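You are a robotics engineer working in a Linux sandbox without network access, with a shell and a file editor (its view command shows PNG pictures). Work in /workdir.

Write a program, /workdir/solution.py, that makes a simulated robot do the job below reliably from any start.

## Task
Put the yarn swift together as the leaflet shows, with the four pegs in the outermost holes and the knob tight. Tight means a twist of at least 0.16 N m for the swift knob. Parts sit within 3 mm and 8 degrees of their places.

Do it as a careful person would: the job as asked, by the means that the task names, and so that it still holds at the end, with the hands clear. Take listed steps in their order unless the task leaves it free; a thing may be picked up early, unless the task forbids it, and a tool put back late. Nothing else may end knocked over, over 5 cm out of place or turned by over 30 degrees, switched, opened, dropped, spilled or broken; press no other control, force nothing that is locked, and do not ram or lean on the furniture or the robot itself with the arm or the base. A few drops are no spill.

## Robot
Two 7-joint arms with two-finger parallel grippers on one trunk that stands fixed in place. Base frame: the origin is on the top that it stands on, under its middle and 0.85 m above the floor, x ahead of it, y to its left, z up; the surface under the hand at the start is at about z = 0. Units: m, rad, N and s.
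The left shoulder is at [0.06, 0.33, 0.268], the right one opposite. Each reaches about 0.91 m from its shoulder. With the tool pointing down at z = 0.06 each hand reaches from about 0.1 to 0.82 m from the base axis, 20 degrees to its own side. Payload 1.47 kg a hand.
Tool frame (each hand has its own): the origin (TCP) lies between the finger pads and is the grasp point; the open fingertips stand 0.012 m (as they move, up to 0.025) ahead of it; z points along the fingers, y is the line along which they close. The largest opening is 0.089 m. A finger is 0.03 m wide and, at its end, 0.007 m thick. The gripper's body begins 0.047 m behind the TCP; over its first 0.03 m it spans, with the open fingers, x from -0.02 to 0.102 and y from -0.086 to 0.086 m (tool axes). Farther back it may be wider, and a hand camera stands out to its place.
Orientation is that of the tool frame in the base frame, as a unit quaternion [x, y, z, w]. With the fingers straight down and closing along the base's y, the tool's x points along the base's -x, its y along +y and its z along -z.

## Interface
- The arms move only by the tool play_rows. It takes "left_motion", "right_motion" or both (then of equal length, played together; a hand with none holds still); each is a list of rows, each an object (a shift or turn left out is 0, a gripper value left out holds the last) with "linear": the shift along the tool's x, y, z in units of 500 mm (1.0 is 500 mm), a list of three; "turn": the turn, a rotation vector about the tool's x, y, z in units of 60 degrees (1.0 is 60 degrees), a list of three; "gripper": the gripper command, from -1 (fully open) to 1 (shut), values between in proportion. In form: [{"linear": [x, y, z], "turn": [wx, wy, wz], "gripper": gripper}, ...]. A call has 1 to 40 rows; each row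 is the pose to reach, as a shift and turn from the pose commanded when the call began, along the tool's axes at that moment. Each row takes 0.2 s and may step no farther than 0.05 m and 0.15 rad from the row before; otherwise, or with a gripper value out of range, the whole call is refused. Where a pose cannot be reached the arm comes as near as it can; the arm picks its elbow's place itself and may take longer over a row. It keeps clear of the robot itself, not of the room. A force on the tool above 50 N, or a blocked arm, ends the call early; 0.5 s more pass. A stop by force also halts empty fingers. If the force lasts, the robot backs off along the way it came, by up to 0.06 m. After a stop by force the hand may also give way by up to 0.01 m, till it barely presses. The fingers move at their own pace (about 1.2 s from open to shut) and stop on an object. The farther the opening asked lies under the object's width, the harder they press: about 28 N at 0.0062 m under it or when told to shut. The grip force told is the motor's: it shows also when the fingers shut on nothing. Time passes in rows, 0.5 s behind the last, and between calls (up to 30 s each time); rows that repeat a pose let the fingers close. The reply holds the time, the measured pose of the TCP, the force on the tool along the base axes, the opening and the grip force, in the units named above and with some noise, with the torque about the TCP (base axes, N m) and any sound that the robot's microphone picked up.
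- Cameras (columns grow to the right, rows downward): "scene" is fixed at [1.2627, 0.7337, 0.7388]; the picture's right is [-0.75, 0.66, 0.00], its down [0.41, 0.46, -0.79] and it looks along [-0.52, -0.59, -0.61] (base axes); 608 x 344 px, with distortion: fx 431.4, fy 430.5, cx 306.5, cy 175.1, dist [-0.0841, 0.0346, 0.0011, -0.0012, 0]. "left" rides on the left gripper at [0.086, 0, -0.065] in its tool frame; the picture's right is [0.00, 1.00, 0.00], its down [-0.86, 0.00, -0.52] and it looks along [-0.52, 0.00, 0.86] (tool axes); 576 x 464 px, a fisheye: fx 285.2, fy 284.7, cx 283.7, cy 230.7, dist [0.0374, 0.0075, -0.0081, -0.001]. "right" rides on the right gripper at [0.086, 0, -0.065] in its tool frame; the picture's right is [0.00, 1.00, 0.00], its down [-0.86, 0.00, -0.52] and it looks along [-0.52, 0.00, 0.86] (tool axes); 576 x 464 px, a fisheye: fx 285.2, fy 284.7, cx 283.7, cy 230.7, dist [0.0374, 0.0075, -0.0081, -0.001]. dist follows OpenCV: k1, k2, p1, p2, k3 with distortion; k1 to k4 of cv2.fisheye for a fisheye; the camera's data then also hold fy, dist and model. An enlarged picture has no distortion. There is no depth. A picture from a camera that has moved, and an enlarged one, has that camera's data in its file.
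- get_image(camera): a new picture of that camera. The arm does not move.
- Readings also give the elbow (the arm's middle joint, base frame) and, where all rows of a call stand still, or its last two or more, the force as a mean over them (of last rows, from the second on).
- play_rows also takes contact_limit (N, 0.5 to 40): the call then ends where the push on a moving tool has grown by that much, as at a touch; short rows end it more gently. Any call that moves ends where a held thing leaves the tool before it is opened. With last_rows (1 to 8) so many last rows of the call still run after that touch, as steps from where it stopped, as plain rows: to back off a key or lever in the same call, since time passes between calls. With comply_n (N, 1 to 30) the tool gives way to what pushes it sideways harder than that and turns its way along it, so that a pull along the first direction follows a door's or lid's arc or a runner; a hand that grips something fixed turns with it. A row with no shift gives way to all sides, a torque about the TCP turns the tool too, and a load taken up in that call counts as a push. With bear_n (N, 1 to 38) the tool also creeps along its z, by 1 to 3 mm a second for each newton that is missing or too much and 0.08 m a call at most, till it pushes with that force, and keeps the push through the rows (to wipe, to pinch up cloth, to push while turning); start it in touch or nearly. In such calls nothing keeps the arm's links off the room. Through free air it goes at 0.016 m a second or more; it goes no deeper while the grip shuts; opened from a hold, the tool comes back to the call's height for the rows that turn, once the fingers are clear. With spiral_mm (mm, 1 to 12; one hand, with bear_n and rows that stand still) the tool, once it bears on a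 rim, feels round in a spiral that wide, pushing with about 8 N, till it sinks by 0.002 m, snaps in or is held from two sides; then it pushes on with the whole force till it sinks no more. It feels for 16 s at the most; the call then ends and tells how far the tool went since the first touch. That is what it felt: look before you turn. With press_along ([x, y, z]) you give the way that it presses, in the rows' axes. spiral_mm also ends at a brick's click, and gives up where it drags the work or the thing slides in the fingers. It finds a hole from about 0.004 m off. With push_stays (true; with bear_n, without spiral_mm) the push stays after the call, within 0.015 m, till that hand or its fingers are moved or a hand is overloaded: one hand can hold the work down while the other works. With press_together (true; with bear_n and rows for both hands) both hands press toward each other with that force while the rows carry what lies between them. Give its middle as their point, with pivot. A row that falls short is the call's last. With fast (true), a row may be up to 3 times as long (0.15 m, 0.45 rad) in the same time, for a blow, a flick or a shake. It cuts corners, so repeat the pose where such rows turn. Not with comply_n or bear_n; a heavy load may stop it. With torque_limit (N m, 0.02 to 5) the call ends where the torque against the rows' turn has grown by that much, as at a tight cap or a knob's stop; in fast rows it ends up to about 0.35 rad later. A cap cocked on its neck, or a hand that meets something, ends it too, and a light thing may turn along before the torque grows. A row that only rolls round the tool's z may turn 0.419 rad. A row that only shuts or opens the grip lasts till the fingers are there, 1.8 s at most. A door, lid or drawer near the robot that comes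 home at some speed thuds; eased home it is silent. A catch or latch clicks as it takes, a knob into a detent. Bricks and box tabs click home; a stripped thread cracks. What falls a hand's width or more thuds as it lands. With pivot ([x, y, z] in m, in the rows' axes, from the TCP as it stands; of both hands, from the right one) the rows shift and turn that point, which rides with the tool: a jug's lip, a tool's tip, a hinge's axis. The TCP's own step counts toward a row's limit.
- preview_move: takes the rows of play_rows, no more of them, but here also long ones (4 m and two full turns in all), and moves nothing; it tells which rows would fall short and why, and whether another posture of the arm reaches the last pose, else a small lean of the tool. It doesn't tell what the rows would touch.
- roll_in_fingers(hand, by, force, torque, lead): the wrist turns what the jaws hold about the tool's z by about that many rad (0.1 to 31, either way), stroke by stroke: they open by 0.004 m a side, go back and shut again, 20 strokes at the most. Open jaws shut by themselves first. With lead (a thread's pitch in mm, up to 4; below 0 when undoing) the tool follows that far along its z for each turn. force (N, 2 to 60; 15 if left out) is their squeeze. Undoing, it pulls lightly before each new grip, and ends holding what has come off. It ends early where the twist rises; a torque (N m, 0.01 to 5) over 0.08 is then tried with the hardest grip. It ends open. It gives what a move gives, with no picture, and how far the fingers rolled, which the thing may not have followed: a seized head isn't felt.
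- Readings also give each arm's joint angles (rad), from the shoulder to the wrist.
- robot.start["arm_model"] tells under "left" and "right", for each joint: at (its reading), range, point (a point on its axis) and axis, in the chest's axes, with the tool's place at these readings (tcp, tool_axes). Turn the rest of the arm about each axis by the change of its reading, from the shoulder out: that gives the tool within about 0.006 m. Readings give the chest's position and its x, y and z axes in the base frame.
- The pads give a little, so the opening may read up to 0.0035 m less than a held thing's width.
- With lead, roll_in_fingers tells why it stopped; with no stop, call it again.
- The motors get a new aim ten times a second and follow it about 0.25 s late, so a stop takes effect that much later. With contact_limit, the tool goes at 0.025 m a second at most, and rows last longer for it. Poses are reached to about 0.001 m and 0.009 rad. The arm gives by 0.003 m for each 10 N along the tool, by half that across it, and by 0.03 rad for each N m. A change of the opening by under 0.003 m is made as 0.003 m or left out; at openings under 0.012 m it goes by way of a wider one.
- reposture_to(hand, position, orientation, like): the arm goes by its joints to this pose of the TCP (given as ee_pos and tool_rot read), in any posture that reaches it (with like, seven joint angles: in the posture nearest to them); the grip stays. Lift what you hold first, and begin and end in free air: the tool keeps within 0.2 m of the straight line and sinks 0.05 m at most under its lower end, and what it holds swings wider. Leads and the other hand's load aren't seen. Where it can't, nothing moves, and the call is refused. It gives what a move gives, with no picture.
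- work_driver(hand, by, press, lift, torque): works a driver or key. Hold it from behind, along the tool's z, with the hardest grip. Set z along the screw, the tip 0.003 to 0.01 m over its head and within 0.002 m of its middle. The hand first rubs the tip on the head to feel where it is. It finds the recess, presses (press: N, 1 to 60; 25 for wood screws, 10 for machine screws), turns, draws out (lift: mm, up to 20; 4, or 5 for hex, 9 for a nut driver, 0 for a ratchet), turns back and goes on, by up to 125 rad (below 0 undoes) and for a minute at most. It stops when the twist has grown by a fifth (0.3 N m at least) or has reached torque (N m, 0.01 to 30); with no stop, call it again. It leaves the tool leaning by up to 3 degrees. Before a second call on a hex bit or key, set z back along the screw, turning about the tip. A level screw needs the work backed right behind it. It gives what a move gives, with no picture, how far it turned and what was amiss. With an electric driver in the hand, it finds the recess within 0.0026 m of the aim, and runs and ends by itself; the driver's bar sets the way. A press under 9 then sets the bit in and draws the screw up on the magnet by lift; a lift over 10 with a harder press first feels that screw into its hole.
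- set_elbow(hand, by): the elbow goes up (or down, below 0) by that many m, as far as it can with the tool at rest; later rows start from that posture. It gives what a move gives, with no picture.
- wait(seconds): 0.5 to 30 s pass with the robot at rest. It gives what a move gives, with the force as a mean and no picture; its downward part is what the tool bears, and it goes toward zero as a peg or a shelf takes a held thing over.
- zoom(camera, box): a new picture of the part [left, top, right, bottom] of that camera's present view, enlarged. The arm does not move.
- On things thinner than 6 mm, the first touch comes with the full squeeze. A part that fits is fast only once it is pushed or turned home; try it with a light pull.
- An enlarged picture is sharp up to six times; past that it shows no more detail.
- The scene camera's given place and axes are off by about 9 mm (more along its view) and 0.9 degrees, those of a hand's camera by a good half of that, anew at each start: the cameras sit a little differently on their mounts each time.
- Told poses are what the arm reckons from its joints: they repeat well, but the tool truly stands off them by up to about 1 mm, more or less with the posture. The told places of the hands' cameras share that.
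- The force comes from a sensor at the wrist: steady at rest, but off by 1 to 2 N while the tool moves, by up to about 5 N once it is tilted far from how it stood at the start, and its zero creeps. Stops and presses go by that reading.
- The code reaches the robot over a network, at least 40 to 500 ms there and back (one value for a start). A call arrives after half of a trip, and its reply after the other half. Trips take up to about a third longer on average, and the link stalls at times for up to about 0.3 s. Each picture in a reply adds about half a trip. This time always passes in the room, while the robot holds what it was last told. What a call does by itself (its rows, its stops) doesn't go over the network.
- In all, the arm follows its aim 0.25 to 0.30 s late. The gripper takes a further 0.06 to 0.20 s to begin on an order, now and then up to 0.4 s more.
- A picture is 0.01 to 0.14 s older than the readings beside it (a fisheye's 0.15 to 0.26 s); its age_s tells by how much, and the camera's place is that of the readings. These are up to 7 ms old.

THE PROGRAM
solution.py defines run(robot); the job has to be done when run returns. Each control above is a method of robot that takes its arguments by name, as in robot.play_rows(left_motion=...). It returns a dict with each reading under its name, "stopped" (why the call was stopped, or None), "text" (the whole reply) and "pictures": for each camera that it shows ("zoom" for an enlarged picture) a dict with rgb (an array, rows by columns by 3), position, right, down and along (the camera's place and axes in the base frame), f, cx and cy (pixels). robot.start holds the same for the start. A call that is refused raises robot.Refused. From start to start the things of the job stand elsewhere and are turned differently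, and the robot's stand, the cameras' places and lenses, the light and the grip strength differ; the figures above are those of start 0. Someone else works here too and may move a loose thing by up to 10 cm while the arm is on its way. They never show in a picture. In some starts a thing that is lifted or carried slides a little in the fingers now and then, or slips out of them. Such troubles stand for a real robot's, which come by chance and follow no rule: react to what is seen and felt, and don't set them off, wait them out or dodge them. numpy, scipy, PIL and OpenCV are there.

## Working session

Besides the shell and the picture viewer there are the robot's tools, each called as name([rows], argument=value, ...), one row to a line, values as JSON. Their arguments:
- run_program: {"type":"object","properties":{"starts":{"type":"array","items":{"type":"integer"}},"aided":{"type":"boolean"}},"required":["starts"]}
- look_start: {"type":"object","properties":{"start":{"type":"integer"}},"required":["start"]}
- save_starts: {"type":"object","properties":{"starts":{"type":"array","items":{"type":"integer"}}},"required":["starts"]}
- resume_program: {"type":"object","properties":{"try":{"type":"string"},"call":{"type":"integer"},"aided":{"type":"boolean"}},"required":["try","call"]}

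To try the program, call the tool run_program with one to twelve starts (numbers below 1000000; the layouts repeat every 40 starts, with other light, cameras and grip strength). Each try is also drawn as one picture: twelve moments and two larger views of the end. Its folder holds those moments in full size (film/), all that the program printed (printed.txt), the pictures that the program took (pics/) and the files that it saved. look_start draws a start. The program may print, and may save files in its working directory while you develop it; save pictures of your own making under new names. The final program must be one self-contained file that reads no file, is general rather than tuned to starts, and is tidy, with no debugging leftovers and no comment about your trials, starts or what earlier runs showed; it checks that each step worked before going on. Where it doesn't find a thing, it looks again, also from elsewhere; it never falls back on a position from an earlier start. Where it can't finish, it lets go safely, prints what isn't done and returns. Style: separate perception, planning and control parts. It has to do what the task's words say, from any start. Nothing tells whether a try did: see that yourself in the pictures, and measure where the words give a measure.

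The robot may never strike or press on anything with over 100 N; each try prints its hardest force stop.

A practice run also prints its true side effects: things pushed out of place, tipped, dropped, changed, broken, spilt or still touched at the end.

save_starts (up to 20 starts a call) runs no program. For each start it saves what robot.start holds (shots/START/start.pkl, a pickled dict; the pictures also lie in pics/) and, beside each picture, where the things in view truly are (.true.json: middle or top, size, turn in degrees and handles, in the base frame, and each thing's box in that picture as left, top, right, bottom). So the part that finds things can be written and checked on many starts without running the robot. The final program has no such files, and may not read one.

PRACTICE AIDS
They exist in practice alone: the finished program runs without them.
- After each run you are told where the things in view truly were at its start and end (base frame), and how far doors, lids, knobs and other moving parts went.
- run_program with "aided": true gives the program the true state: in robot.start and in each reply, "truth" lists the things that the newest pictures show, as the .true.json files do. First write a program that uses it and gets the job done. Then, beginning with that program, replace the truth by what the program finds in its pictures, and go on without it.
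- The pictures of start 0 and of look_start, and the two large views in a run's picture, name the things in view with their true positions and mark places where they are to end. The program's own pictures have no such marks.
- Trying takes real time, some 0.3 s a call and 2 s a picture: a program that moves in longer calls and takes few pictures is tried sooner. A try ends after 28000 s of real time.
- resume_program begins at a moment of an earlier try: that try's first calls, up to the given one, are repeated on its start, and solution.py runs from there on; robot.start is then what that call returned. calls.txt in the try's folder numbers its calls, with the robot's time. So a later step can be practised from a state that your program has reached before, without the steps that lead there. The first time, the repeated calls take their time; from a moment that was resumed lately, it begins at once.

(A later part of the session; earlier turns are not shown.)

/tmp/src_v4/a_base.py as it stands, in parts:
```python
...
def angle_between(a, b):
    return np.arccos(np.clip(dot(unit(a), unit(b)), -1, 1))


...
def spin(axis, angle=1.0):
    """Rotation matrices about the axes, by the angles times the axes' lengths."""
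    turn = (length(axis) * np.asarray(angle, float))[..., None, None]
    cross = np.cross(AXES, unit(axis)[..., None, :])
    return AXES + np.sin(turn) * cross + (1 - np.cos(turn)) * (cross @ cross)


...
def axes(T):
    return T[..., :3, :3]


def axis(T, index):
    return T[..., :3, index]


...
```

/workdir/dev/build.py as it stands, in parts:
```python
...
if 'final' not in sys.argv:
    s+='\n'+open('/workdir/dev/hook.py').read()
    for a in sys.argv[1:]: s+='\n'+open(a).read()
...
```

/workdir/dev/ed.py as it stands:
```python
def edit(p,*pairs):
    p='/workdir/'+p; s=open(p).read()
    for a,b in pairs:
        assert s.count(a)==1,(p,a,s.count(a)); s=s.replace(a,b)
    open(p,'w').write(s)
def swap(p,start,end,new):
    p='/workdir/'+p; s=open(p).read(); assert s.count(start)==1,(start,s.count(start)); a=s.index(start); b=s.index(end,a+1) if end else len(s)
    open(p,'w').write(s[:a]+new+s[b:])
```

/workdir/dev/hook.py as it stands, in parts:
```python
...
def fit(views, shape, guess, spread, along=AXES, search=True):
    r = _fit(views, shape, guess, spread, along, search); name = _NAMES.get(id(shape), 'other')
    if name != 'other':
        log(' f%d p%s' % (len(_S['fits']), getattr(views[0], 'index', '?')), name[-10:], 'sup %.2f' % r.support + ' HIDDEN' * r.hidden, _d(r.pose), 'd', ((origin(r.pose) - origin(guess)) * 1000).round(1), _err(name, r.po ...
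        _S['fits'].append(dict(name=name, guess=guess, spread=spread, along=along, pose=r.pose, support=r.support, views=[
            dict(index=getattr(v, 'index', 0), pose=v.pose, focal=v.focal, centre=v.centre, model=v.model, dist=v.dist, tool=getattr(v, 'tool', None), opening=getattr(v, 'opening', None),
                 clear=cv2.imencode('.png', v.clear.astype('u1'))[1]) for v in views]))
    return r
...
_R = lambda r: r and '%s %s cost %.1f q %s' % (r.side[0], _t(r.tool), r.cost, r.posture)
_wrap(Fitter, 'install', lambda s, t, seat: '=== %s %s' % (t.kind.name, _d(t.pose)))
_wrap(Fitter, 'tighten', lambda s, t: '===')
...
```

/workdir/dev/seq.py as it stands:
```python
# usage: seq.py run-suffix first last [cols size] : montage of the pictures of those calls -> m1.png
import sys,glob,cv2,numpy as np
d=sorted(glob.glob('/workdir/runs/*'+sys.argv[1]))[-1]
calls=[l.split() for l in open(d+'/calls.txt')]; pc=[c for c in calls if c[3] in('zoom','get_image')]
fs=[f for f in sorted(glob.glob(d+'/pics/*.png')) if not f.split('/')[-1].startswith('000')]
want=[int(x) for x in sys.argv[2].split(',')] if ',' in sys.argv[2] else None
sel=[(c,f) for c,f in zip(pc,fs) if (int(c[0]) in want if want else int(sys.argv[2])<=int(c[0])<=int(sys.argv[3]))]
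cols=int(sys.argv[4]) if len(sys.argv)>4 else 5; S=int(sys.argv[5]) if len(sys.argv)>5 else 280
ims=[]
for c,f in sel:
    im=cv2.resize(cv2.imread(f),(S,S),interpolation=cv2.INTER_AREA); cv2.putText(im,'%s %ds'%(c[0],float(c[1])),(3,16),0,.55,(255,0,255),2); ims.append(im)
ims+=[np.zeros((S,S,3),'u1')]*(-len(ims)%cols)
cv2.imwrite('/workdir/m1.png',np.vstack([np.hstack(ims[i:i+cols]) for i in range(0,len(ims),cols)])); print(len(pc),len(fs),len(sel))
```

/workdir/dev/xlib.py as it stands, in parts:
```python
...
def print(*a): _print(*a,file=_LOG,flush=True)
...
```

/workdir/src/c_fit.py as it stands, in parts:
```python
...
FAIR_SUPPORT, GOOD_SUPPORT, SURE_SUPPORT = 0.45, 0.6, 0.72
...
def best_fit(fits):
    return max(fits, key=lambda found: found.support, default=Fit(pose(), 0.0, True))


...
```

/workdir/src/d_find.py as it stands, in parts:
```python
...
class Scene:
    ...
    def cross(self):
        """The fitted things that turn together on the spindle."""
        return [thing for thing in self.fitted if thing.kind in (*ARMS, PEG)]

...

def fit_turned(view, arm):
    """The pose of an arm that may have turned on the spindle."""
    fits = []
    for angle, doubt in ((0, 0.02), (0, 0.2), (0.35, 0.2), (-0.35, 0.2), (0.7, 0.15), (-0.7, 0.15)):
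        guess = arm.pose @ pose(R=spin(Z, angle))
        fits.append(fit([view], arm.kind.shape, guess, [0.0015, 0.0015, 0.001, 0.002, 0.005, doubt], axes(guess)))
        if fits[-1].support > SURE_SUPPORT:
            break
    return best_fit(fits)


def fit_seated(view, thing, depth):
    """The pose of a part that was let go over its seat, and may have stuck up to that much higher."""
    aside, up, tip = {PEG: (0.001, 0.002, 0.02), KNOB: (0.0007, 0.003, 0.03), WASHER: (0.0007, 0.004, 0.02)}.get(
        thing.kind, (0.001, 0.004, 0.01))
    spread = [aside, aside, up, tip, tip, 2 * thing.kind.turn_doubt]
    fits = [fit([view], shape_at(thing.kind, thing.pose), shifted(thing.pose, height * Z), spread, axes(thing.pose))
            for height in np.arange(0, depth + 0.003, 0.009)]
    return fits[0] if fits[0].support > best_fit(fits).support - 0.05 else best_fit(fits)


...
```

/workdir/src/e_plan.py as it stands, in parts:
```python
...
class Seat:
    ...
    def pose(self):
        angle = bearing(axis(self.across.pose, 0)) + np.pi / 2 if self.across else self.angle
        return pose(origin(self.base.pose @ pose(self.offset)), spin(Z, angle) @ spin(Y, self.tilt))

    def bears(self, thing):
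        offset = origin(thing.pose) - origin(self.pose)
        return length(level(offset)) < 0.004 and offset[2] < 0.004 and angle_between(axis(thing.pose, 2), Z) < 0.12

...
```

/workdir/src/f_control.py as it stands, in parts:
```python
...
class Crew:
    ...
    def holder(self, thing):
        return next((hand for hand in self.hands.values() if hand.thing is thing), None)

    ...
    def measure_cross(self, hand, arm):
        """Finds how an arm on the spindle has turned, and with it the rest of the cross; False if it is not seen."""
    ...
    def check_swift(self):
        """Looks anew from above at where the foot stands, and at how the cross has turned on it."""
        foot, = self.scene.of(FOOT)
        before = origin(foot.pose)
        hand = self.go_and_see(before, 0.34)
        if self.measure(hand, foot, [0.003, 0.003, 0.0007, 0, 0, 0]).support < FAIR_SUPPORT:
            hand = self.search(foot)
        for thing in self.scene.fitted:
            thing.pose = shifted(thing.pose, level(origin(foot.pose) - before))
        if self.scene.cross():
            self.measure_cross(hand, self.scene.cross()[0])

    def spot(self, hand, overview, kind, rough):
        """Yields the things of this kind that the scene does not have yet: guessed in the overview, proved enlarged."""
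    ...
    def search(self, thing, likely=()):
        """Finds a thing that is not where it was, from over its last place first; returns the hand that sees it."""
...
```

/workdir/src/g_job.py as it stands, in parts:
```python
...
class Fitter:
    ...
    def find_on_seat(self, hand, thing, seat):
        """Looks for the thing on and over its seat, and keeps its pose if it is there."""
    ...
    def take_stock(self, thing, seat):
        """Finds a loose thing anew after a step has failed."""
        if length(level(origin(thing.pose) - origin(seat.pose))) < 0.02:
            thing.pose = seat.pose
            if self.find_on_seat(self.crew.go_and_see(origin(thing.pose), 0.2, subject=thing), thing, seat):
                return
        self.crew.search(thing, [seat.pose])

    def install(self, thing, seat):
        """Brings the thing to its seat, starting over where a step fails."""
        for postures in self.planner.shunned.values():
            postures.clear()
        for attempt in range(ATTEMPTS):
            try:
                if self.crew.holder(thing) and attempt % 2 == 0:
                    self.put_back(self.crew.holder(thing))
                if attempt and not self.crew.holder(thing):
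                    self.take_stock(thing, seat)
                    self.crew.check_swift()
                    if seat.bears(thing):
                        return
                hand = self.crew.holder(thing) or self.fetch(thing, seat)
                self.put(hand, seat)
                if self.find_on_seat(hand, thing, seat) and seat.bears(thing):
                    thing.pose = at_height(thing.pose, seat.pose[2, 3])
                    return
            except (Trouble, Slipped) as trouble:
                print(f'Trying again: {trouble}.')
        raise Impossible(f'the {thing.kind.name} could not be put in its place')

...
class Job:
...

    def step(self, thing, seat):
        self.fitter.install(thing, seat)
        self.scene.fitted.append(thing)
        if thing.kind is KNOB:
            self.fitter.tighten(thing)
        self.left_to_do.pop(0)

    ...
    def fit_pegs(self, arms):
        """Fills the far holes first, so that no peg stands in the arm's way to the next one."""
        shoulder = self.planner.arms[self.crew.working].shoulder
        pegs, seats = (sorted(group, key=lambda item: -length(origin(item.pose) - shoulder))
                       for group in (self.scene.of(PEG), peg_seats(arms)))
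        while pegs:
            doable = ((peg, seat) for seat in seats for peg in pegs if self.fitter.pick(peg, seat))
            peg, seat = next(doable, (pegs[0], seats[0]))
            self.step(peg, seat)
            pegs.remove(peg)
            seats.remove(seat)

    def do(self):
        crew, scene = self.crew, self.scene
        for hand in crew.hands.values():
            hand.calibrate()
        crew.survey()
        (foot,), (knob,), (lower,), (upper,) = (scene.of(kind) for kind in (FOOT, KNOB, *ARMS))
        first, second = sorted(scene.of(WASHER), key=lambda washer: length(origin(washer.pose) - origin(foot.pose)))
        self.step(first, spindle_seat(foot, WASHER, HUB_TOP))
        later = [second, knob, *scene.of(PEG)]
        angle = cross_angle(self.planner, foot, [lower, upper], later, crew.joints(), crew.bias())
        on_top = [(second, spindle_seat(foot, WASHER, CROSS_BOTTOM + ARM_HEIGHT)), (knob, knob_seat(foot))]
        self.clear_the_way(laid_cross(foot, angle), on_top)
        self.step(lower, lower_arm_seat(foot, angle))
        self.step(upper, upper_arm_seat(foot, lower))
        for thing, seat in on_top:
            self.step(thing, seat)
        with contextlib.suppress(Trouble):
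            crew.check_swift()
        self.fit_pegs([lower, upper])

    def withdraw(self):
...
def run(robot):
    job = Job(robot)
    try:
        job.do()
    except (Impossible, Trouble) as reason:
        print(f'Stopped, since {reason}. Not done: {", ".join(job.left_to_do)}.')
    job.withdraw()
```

```bash
cd /workdir && cat > /tmp/p9.py <<'E'
exec(open('/workdir/dev/ed.py').read())
swap('src/d_find.py','def fit_turned(','def fit_seated(','''def fit_turned(view, arm):
    """The pose of an arm that may have turned on the spindle, but not so far that it could be the other arm."""
    fits = []
    for angle, doubt in ((0, 0.02), (0, 0.2), (0.35, 0.2), (-0.35, 0.2), (0.65, 0.15), (-0.65, 0.15)):
        guess = arm.pose @ pose(R=spin(Z, angle))
        found = fit([view], arm.kind.shape, guess, [0.0015, 0.0015, 0.001, 0.002, 0.005, doubt], axes(guess))
        if angle_between(axis(found.pose, 0), axis(arm.pose, 0)) < np.pi / 4:
            fits.append(found)
            if found.support > SURE_SUPPORT:
                break
    return best_fit(fits)


''')
edit('src/f_control.py',
 ('''"""Looks anew from above at where the foot stands, and at how the cross has turned on it."""''',
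  '''"""Looks anew from above at where the foot stands and how the cross has turned; returns the hand that looks."""'''),
 ("""            self.measure_cross(hand, self.scene.cross()[0])
""", """            self.measure_cross(hand, self.scene.cross()[0])
        return hand
"""))
edit('src/g_job.py',
 ('''"""Fills the far holes first, so that no peg stands in the arm's way to the next one."""
        shoulder = self.planner.arms[self.crew.working].shoulder
''', '''"""Fills the far holes first, so that no peg stands in the way to the next; returns each peg with its seat."""
        shoulder, placed = self.planner.arms[self.crew.working].shoulder, []
'''),
 ("""            seats.remove(seat)
""", '''            seats.remove(seat)
            placed.append((peg, seat))
        return placed

    def inspect(self, placed):
        """Looks once more at each peg, and fits anew any that is not in its hole."""
        hand = self.crew.check_swift()
        for peg, seat in placed:
            if not self.fitter.find_on_seat(hand, peg, seat) or not seat.bears(peg):
                self.left_to_do.append('peg')
                self.scene.fitted.remove(peg)
                self.step(peg, seat, look_first=True)
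'''),
 ("""    def step(self, thing, seat):
        self.fitter.install(thing, seat)
""", """    def step(self, thing, seat, look_first=False):
        self.fitter.install(thing, seat, look_first)
"""),
 ("    def install(self, thing, seat):", "    def install(self, thing, seat, look_first=False):"),
 ("""                if attempt and not self.crew.holder(thing):
                    self.take_stock(thing, seat)
                    self.crew.check_swift()
""", """                if (attempt or look_first) and not self.crew.holder(thing):
                    self.take_stock(thing, seat)
                    if attempt or not seat.bears(thing):
                        self.crew.check_swift()
"""),
 ("        self.fit_pegs([lower, upper])\n", "        self.inspect(self.fit_pegs([lower, upper]))\n"),
 ("""Not done: {", ".join(job.left_to_do)}.')""", """Not done: {", ".join(job.left_to_do) or "the last check"}.')"""))
edit('dev/hook.py',("lambda s, t, seat: '=== %s %s'","lambda s, t, seat, *a: '=== %s %s'"))
E
python3 /tmp/p9.py && python3 dev/build.py && awk '$2>20 && $2<720' runs/032_start265/calls.txt | grep -v "play_rows\|wait" | awk '{printf "%s:%d:%s ", $1,$2,substr($4,1,1)}' | cut -c1-3000
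```

```text
2438 lines
26:20:z 27:20:z 28:22:z 29:23:z 30:28:r 32:29:g 33:30:z 34:40:r 38:45:z 43:55:z 47:60:z 49:64:r 52:66:z 53:67:z 63:88:z 65:115:r 69:119:z 72:126:z 76:131:z 78:136:r 81:138:z 82:139:z 95:165:z 97:169:r 101:173:z 104:179:z 108:184:z 110:188:r 113:191:z 114:191:z 115:192:g 123:208:z 125:217:r 129:221:z 134:231:z 138:236:z 140:240:r 143:242:z 144:243:z 156:264:z 157:276:r 160:278:z 165:288:z 169:293:z 171:299:r 174:301:z 175:302:z 198:371:z 199:372:z 223:461:z 225:466:r 236:490:r 239:494:g 240:494:z 241:495:z 242:496:z 243:498:z 244:500:z 245:501:z 246:504:r 248:505:g 249:506:z 250:508:z 251:509:z 252:511:z 253:512:z 254:513:z 255:518:r 257:520:g 258:520:z 259:522:z 260:524:z 261:525:z 262:527:z 263:528:z 264:529:z 265:531:z 266:534:r 268:536:g 269:536:z 270:537:z 271:539:z 272:540:z 273:542:z 274:543:z 275:544:z 276:545:z 277:547:z 278:552:r 280:553:g 281:554:z 282:555:z 283:560:r 285:561:z 286:562:g 287:595:r 291:602:z 294:608:z 298:613:z 300:622:r 303:625:z 313:642:r 316:645:g 317:646:z 318:647:z 319:649:z 320:651:z 321:652:z 322:656:r 324:657:g 325:658:z 326:665:r 330:670:z 333:676:z 337:681:z 339:686:r 342:689:z 343:689:z 359:715:z 
```

```bash
cd /workdir && python3 dev/seq.py 032_start265 160,165,169,174,175,198,199,223,239,240,248,268,280,281,286,291,298,303,316,317 0 5 280; sed -n '176,235p' runs/032_start265/calls.txt | awk '{printf "%s:%d:%s ", $1,$2,substr($4,1,1)}'
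```

```text
149 149 20
176:303:p 177:304:p 178:306:p 179:308:p 180:309:p 181:311:p 182:313:w 183:315:p 184:317:p 185:318:p 186:324:p 187:325:p 188:328:p 189:330:p 190:340:p 191:343:p 192:345:p 193:362:p 194:365:p 195:367:p 196:369:p 197:371:w 198:371:z 199:372:z 200:373:p 201:375:p 202:377:p 203:378:p 204:380:p 205:382:p 206:383:w 207:386:p 208:388:p 209:391:p 210:393:p 211:407:p 212:410:p 213:412:p 214:429:p 215:432:p 216:435:p 217:452:p 218:455:p 219:457:p 220:458:p 221:460:p 222:461:w 223:461:z 224:463:p 225:466:r 226:468:p 227:469:p 228:471:p 229:472:p 230:480:p 231:481:p 232:483:p 233:484:p 234:486:w 235:488:p 
```

View /workdir/m1.png

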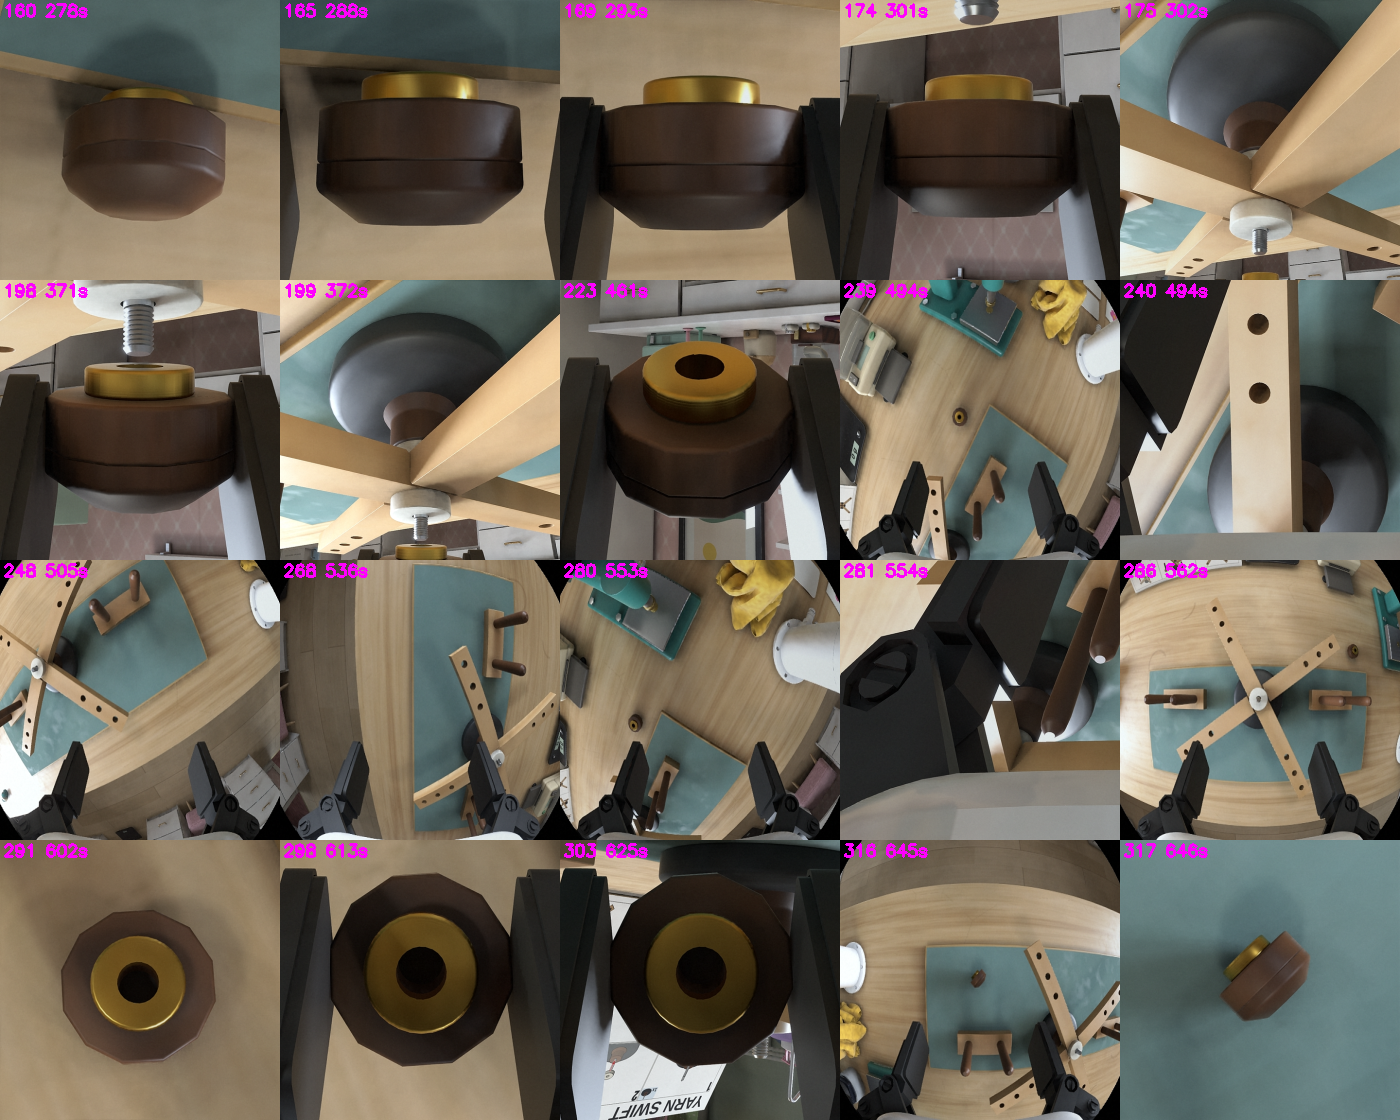

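```bash
cd /workdir && cat > /tmp/t38.py <<'E'
import glob,re,collections
rows=collections.defaultdict(list)
for f in sorted(glob.glob('/workdir/runs/*/log.txt')):
    if int(f.split('/')[-2][:3])<18: continue
    cur=None;rec=None
    for l in open(f):
        m=re.search(r'install === (.*?) \(',l)
        if m: cur=m.group(1)[-10:]
        if m or ' pick ->' in l or 'tighten' in l or 'END' in l:
            if rec and rec['n']: rows[rec['k']].append((rec['lean'],rec['n'],f.split('/')[-2]))
            rec=None
        m=re.search(r' put -> \w \((\S+) (\S+) (\S+)\) yaw \S+ lean (\S+)',l)
        if m and rec is None and int(m.group(3))>50: rec=dict(k=cur,lean=int(m.group(4)),n=0)
        if rec and 'lower ->' in l: rec['n']+=1
for k,v in rows.items():
    g=collections.defaultdict(list)
    for lean,n,f in v: g[int(round(lean/12))*12].append(n)
    print(k,{a:''.join(str(min(x,9)) for x in g[a]) for a in sorted(g)})
E
python3 /tmp/t38.py
```

```text
washer {-36: '1', -24: '171511', -12: '11111111', 0: '11911111111111111111111111111111111111111111111111111111', 12: '11191111111', 24: '1'}
e notch up {-12: '11', 0: '111111111111111111111111111111', 12: '1111111111111'}
notch down {-12: '1111111111111111111', 0: '111119199991111111111111111'}
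knob {-24: '11111', -12: '111111', 0: '411171111111111111121111111'}
peg {-96: '1', -84: '1', -72: '111111', -48: '11', -36: '1111', -24: '111114', -12: '1111111', 0: '11111111111111111111111111111111111111411111111', 12: '1111111111', 24: '1111111111111111', 36: '11111111111111111111111111111', 48: '1', 84: '111', 96: '11'}
```

```bash
cd /workdir && ls src && wc -l src/*.py && awk 'length>120' src/*.py | wc -l && cat src/g_job.py
```

```text
a_base.py
b_kit.py
c_fit.py
d_find.py
e_plan.py
f_control.py
g_job.py
   138 src/a_base.py
   210 src/b_kit.py
   203 src/c_fit.py
   321 src/d_find.py
   695 src/e_plan.py
   418 src/f_control.py
   374 src/g_job.py
  2359 total
0


# ======================================================================================
# Control: taking, fitting and tightening
# ======================================================================================

TIGHT = 0.25                # N m; well over the 0.16 that is asked for
ATTEMPTS = 10


class Fitter:
    """The single steps of the job, each with its checks."""

    def __init__(self, crew):
        self.crew, self.scene, self.planner = crew, crew.scene, crew.planner

    def pick(self, thing, seat):
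        return self.planner.pick(thing, seat, self.crew.joints(), self.crew.bias())

    def hover(self, thing, choose):
        """Takes an open hand to just short of the grasp that choose() gives; returns it and the grasp as seen there."""
        kind, searched = thing.kind, False
        for _ in range(5):
            reach = choose()
            if reach is None:
                raise Trouble(f'no hand can get at the {kind.name}')
            if not self.crew.hands[reach.side].calibrated:
                self.crew.go_and_see(origin(thing.pose), 0.3, sides=[reach.side])
            hand = self.crew.travel(Reach(reach.side, backed_off(reach.tool, HOVER), reach.posture))
            hand.grip(approach_opening(kind))
            hand.rest()
            before, found = thing.pose, settle_pose(kind, self.crew.watch(hand, thing), thing.pose, 0.003)
            if found.good or found.support > FAIR_SUPPORT and length(origin(found.pose) - origin(before)) < 0.0025:
                thing.pose = found.pose
            elif not searched or found.support < 0.3 and not found.hidden:
                self.crew.search(thing)
                searched = True
                continue
            grasp = following(reach.tool, kind, before, thing.pose)
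            change = inverse(reach.tool) @ grasp
            if length(origin(change)) < 0.005 and length(rotation_vector(change)) < 0.08:
                return hand, self.planner.clear_of_ground(thing, grasp[None])[0]
        raise Trouble(f'the {kind.name} was not seen well enough to take it')

    def approach(self, thing, choose):
        """Brings open fingers round the thing and returns that hand."""
        kind, doubted = thing.kind, np.full(3, np.inf)
        for _ in range(3):
            hand, grasp = self.hover(thing, choose)
            hand.line_up(backed_off(grasp, 0.055 if kind is PEG else 0.035), tolerance=0.0006)
            hand.slide(grasp, 0.002, contact_limit=6)
            if length(origin(hand.tool) - origin(grasp)) > 0.003:
                self.planner.shunned[hand.side].append(hand.joints)
            else:
                spread = [0.001, 0.001, 0.0003 if kind is PEG else 0.001, 0.01, 0.01, min(kind.turn_doubt, 0.05)]
                found = self.crew.measure(hand, thing, spread, hand.near(thing))
                if found.support > FAIR_SUPPORT or found.hidden or length(origin(thing.pose) - doubted) < 0.002:
                    return hand
                doubted = origin(thing.pose)
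            hand.move(backed_off(grasp, HOVER))
        raise Trouble(f'the fingers did not get round the {kind.name}')

    def take(self, thing, seat):
        """Picks the thing up so that it can be brought to its seat, and returns the hand that holds it."""
        hand = self.approach(thing, lambda: self.pick(thing, seat))
        hand.grip(0.0)
        if abs(hand.opening - thing.kind.width) > 0.003:
            hand.grip(approach_opening(thing.kind))
            hand.move(backed_off(hand.tool, HOVER))
            raise Trouble(f'the fingers did not close on the {thing.kind.name}')
        lift = LIFT + self.scene.threaded(thing)
        hand.thing, hand.hold = thing, pinched(inverse(hand.tool) @ thing.pose)
        hand.source = hand.tool @ hand.hold, lift, hand.joints
        hand.move(shifted(hand.tool, lift * Z), 0.01)
        hand.rest()
        self.crew.measure_hold(hand)
        return hand

    def turn_cross(self, angle):
        """Leads the cross round on the spindle between loose fingers."""
        self.crew.check_swift()
        reach = self.planner.turning_grasp(angle, self.crew.joints(), self.crew.bias())
        hand = self.crew.travel(reach and Reach(reach.side, backed_off(reach.tool, HOVER), reach.posture))
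        hand.grip(approach_opening(LOWER_ARM) + 0.008)
        if not hand.slide(reach.tool, 0.002, contact_limit=4):
            hand.grip(release_opening(LOWER_ARM))
            arc = turned_about(hand.tool, origin(self.scene.of(FOOT)[0].pose), np.linspace(0, angle, 31)[1:])
            hand.play(arc, contact_limit=6)
            for part in self.scene.cross():
                part.pose = hand.tool @ inverse(reach.tool) @ part.pose
        hand.draw_back()
        self.crew.check_swift()

    def fetch(self, thing, seat):
        """Takes the thing; where no one grasp brings it to its seat, it is first laid elsewhere or uncovered."""
        for _ in range(3):
            if self.pick(thing, seat):
                break
            problem = self.planner, thing, seat, self.crew.joints(), self.crew.bias()
            if spare := (thing.kind in (WASHER, KNOB) or thing.kind is PEG and thing.fallen) and spare_seat(*problem):
                self.put(self.take(thing, spare), spare)
                self.crew.search(thing, [spare.pose] * (thing.kind is PEG))
            elif angle := freeing_turn(*problem):
                self.turn_cross(angle)
            else:
                break
        return self.take(thing, seat)

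    def sight(self, hand, seat, places):
        """Measures the hold and the seat from a new place; returns the tool pose that seats the part, or None."""
        thing, kind = hand.thing, hand.thing.kind
        reach = self.planner.put(thing, seat, hand.reach, hand.hold, hand.spheres())
        if reach is None:
            raise Trouble(f'the {kind.name} cannot be brought to its place as it is held')
        self.crew.travel(self.planner.lookout(reach, thing, seat, hand.field_of_view(), hand.spheres(), places))
        places.append(origin(hand.tool))
        hand.rest()
        seen = self.crew.measure_hold(hand) and self.measure_seat(hand, seat)
        return seating_tool(kind, seat, hand.hold, hand.tool) if seen else None

    def measure_seat(self, hand, seat):
        """Brings the place of the seat up to date; False if it is not there."""
        crew, base = self.crew, seat.base
        if base.kind is FOOT:
            found = crew.measure(hand, base, [0.002, 0.002, 0.001, 0, 0, 0])
            there = found.support > FAIR_SUPPORT or found.hidden
            return there and (not seat.across or crew.measure_cross(hand, seat.across))
        if base.kind in ARMS:
            if not crew.measure_cross(hand, base):
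                return False
            end = corners([0.13, -0.025, 0.01], [0.21, 0.025, 0.01]) * [np.sign(seat.offset[0]), 1, 1]
            crew.measure(hand, base, [0.001, 0.001, 0.001, 0.002, 0.005, 0.005], place(base.pose, end))
        return True

    def lower(self, hand, height, limit):
        """Goes down till the tool is at that height or bears on something, and tells how far short it is."""
        step, before = limit / 6000, np.inf
        while height + 0.001 < hand.tool[2, 3] < before - 0.0007:
            before = hand.tool[2, 3]
            hand.slide(shifted(hand.tool, -min(before - height, 40 * step) * Z), step, contact_limit=limit)
        return hand.tool[2, 3] - height

    def is_held_sideways(self, hand):
        """Whether a small step to either side meets resistance, as it does with the spindle in the held part."""
        middle, ends = hand.tool, []
        for way in (1, -1):
            if not hand.slide(shifted(middle, way * 0.003 * axis(middle, 1)), 0.0003, contact_limit=3):
                return False
            ends.append(origin(hand.tool))
        hand.slide(pose(np.mean(ends, axis=0), axes(middle)))
        return True

    def poise(self, hand, seat, seated):
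        """Lines the underside of the held part up just over the way to its seat."""
        underside = origin(hand.hold @ pose(-hand.thing.kind.height / 2 * Z))
        hand.line_up(shifted(seated, (seat.depth + 0.004) * Z), underside)
        hand.rest()

    def sinks_home(self, hand, seat, seated):
        """Lowers the held part as far as it goes; True if it can then be let go."""
        short = self.lower(hand, seated[2, 3] + seat.short, 3.0 if hand.thing.kind is PEG else 7.0)
        return short < seat.slack and (not seat.shallow or self.is_held_sideways(hand))

    def thread_on(self, hand, seat, seated):
        """Lets the held part down the spindle, feeling round wherever it sticks; True once it can be let go."""
        self.poise(hand, seat, seated)
        for turn in (0, 0, 0.02, -0.02, 0.045, -0.045) if seat.across else (0, 0, 0):
            if self.sinks_home(hand, seat, seated):
                return True
            aim, = turned_about(at_height(seated, hand.tool[2, 3] + 0.001), origin(seat.pose), [turn])
            hand.slide(aim, 0.001, contact_limit=5)
            hand.spiral()
        return self.sinks_home(hand, seat, seated)

    def plug_in(self, hand, seat, trials):
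        """Tries the held peg lightly at one tool pose after another, since a firm press would tip the swift."""
        for trial in trials:
            self.poise(hand, seat, trial)
            if self.sinks_home(hand, seat, trial):
                return True
            hand.move(at_height(hand.tool, trial[2, 3] + seat.depth + 0.004), 0.005)
        return False

    def put(self, hand, seat):
        """Sets the held part on its seat, lets go and draws back; a part that will not go there is put back."""
        thing, places = hand.thing, []
        for radius, count in ((0.0016, 2), (0.0016, 6), (0.003, 8)):
            seated = self.sight(hand, seat, places)
            if seated is None:
                continue
            hand.move(at_height(seated, hand.tool[2, 3]))
            trials = [seated, *round_about(seated, radius, count)]
            if self.plug_in(hand, seat, trials) if thing.kind is PEG else self.thread_on(hand, seat, seated):
                hand.release()
                thing.pose = pose(origin(seat.pose), axes(seated @ hand.hold))
                hand.draw_back()
                return
            hand.move(at_height(hand.tool, seated[2, 3] + seat.depth + 0.012), 0.005)
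        self.put_back(hand)
        raise Trouble(f'the {thing.kind.name} did not go in')

    def put_back(self, hand):
        """Sets the held part down where it was taken, or else on what lies under it."""
        source, lift, posture = hand.source
        tool = source @ inverse(hand.hold)
        with contextlib.suppress(Trouble):
            self.crew.travel(Reach(hand.side, shifted(tool, lift * Z), posture))
            hand.line_up(shifted(tool, lift * Z))
        self.lower(hand, tool[2, 3], 5.0)
        hand.release()
        self.planner.shunned[hand.side].append(posture)
        hand.draw_back()

    def find_on_seat(self, hand, thing, seat):
        """Looks for the thing on and over its seat, and keeps its pose if it is there."""
        hull = thing.hull()
        view = self.crew.watch(hand, thing, np.concatenate([hull, hull + seat.depth * Z]))
        found = fit_seated(view, thing, seat.depth)
        if found.good:
            thing.pose = found.pose
        return found.good

    def take_stock(self, thing, seat):
        """Finds a loose thing anew after a step has failed."""
        if length(level(origin(thing.pose) - origin(seat.pose))) < 0.02:
            thing.pose = seat.pose
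            if self.find_on_seat(self.crew.go_and_see(origin(thing.pose), 0.2, subject=thing), thing, seat):
                return
        self.crew.search(thing, [seat.pose])

    def install(self, thing, seat, look_first=False):
        """Brings the thing to its seat, starting over where a step fails."""
        for postures in self.planner.shunned.values():
            postures.clear()
        for attempt in range(ATTEMPTS):
            try:
                if self.crew.holder(thing) and attempt % 2 == 0:
                    self.put_back(self.crew.holder(thing))
                if (attempt or look_first) and not self.crew.holder(thing):
                    self.take_stock(thing, seat)
                    if attempt or not seat.bears(thing):
                        self.crew.check_swift()
                    if seat.bears(thing):
                        return
                hand = self.crew.holder(thing) or self.fetch(thing, seat)
                self.put(hand, seat)
                if self.find_on_seat(hand, thing, seat) and seat.bears(thing):
                    thing.pose = at_height(thing.pose, seat.pose[2, 3])
                    return
            except (Trouble, Slipped) as trouble:
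                print(f'Trying again: {trouble}.')
        raise Impossible(f'the {thing.kind.name} could not be put in its place')

    def screw_down(self, knob):
        """Turns the knob till the twist is reached; True if it then sits on the washer, else it is eased off again."""
        foot, = self.scene.of(FOOT)
        home = foot.pose[2, 3] + CROSS_BOTTOM + ARM_HEIGHT + WASHER_HEIGHT + KNOB_HEIGHT / 2
        hand = self.approach(knob, lambda: self.planner.screwing_grasp(knob, self.crew.joints(), self.crew.bias()))
        hold, tight = inverse(hand.tool) @ knob.pose, False
        for _ in range(6):
            tight = 'torque asked' in (hand.roll(31, TIGHT) or '')
            hand.rest()
            knob.pose = pose(origin(hand.tool @ hold))
            self.crew.measure(hand, knob, [0.0015, 0.0015, 0.0015, 0, 0, 0.2])
            if tight:
                break
            facing = spin(Z, bearing(axis(hand.tool, 1)) - np.pi / 2)
            hand.move(pose(origin(knob.pose), facing) @ inverse(holds(KNOB)[0]))
        down = knob.pose[2, 3] < home + 0.004
        if tight and not down:
            hand.roll(-7, 2 * TIGHT)
            hand.grip(approach_opening(KNOB))
        hand.draw_back()
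        return tight and down

    def tighten(self, knob):
        for _ in range(3):
            try:
                if self.screw_down(knob):
                    return
            except Trouble as trouble:
                print(f'Trying again: {trouble}.')
        raise Impossible('the knob did not get tight')


# ======================================================================================
# The job
# ======================================================================================

class Job:
    def __init__(self, robot):
        self.crew = Crew(robot)
        self.fitter = Fitter(self.crew)
        self.scene, self.planner = self.crew.scene, self.crew.planner
        self.left_to_do = ['lower washer', 'lower arm', 'upper arm', 'upper washer', 'knob'] + 4 * ['peg']

    def step(self, thing, seat, look_first=False):
        self.fitter.install(thing, seat, look_first)
        self.scene.fitted.append(thing)
        if thing.kind is KNOB:
            self.fitter.tighten(thing)
        self.left_to_do.pop(0)

    def clear_the_way(self, cross, steps):
        """Moves those things to a free place that the cross would cover; each step is a thing and its seat."""
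        for thing, seat in steps:
            ahead = self.planner.supposing([other for other in self.scene.things if other.kind not in ARMS] + cross)
            joints, bias = self.crew.joints(), self.crew.bias()
            then, now = (p.best_grasps(thing, joints, bias, 1)[1].min(initial=np.inf) for p in (ahead, self.planner))
            spare = then > now + 6 and spare_seat(self.planner, thing, seat, joints, bias, cross)
            if spare:
                self.fitter.install(thing, spare)

    def fit_pegs(self, arms):
        """Fills the far holes first, so that no peg stands in the way to the next; returns each peg with its seat."""
        shoulder, placed = self.planner.arms[self.crew.working].shoulder, []
        pegs, seats = (sorted(group, key=lambda item: -length(origin(item.pose) - shoulder))
                       for group in (self.scene.of(PEG), peg_seats(arms)))
        while pegs:
            doable = ((peg, seat) for seat in seats for peg in pegs if self.fitter.pick(peg, seat))
            peg, seat = next(doable, (pegs[0], seats[0]))
            self.step(peg, seat)
            pegs.remove(peg)
            seats.remove(seat)
            placed.append((peg, seat))
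        return placed

    def inspect(self, placed):
        """Looks once more at each peg, and fits anew any that is not in its hole."""
        hand = self.crew.check_swift()
        for peg, seat in placed:
            if not self.fitter.find_on_seat(hand, peg, seat) or not seat.bears(peg):
                self.left_to_do.append('peg')
                self.scene.fitted.remove(peg)
                self.step(peg, seat, look_first=True)

    def do(self):
        crew, scene = self.crew, self.scene
        for hand in crew.hands.values():
            hand.calibrate()
        crew.survey()
        (foot,), (knob,), (lower,), (upper,) = (scene.of(kind) for kind in (FOOT, KNOB, *ARMS))
        first, second = sorted(scene.of(WASHER), key=lambda washer: length(origin(washer.pose) - origin(foot.pose)))
        self.step(first, spindle_seat(foot, WASHER, HUB_TOP))
        later = [second, knob, *scene.of(PEG)]
        angle = cross_angle(self.planner, foot, [lower, upper], later, crew.joints(), crew.bias())
        on_top = [(second, spindle_seat(foot, WASHER, CROSS_BOTTOM + ARM_HEIGHT)), (knob, knob_seat(foot))]
        self.clear_the_way(laid_cross(foot, angle), on_top)
        self.step(lower, lower_arm_seat(foot, angle))
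        self.step(upper, upper_arm_seat(foot, lower))
        for thing, seat in on_top:
            self.step(thing, seat)
        with contextlib.suppress(Trouble):
            crew.check_swift()
        self.inspect(self.fit_pegs([lower, upper]))

    def withdraw(self):
        """Leaves the hands empty and clear of the work."""
        for hand in self.crew.hands.values():
            with contextlib.suppress(Trouble, Slipped):
                if hand.thing:
                    self.fitter.put_back(hand)
            with contextlib.suppress(Trouble, Slipped):
                if hand.tool[2, 3] < 0.24:
                    hand.slide(self.planner.raised(hand.reach, 0.26).tool)


def run(robot):
    job = Job(robot)
    try:
        job.do()
    except (Impossible, Trouble) as reason:
        print(f'Stopped, since {reason}. Not done: {", ".join(job.left_to_do) or "the last check"}.')
    job.withdraw()
```

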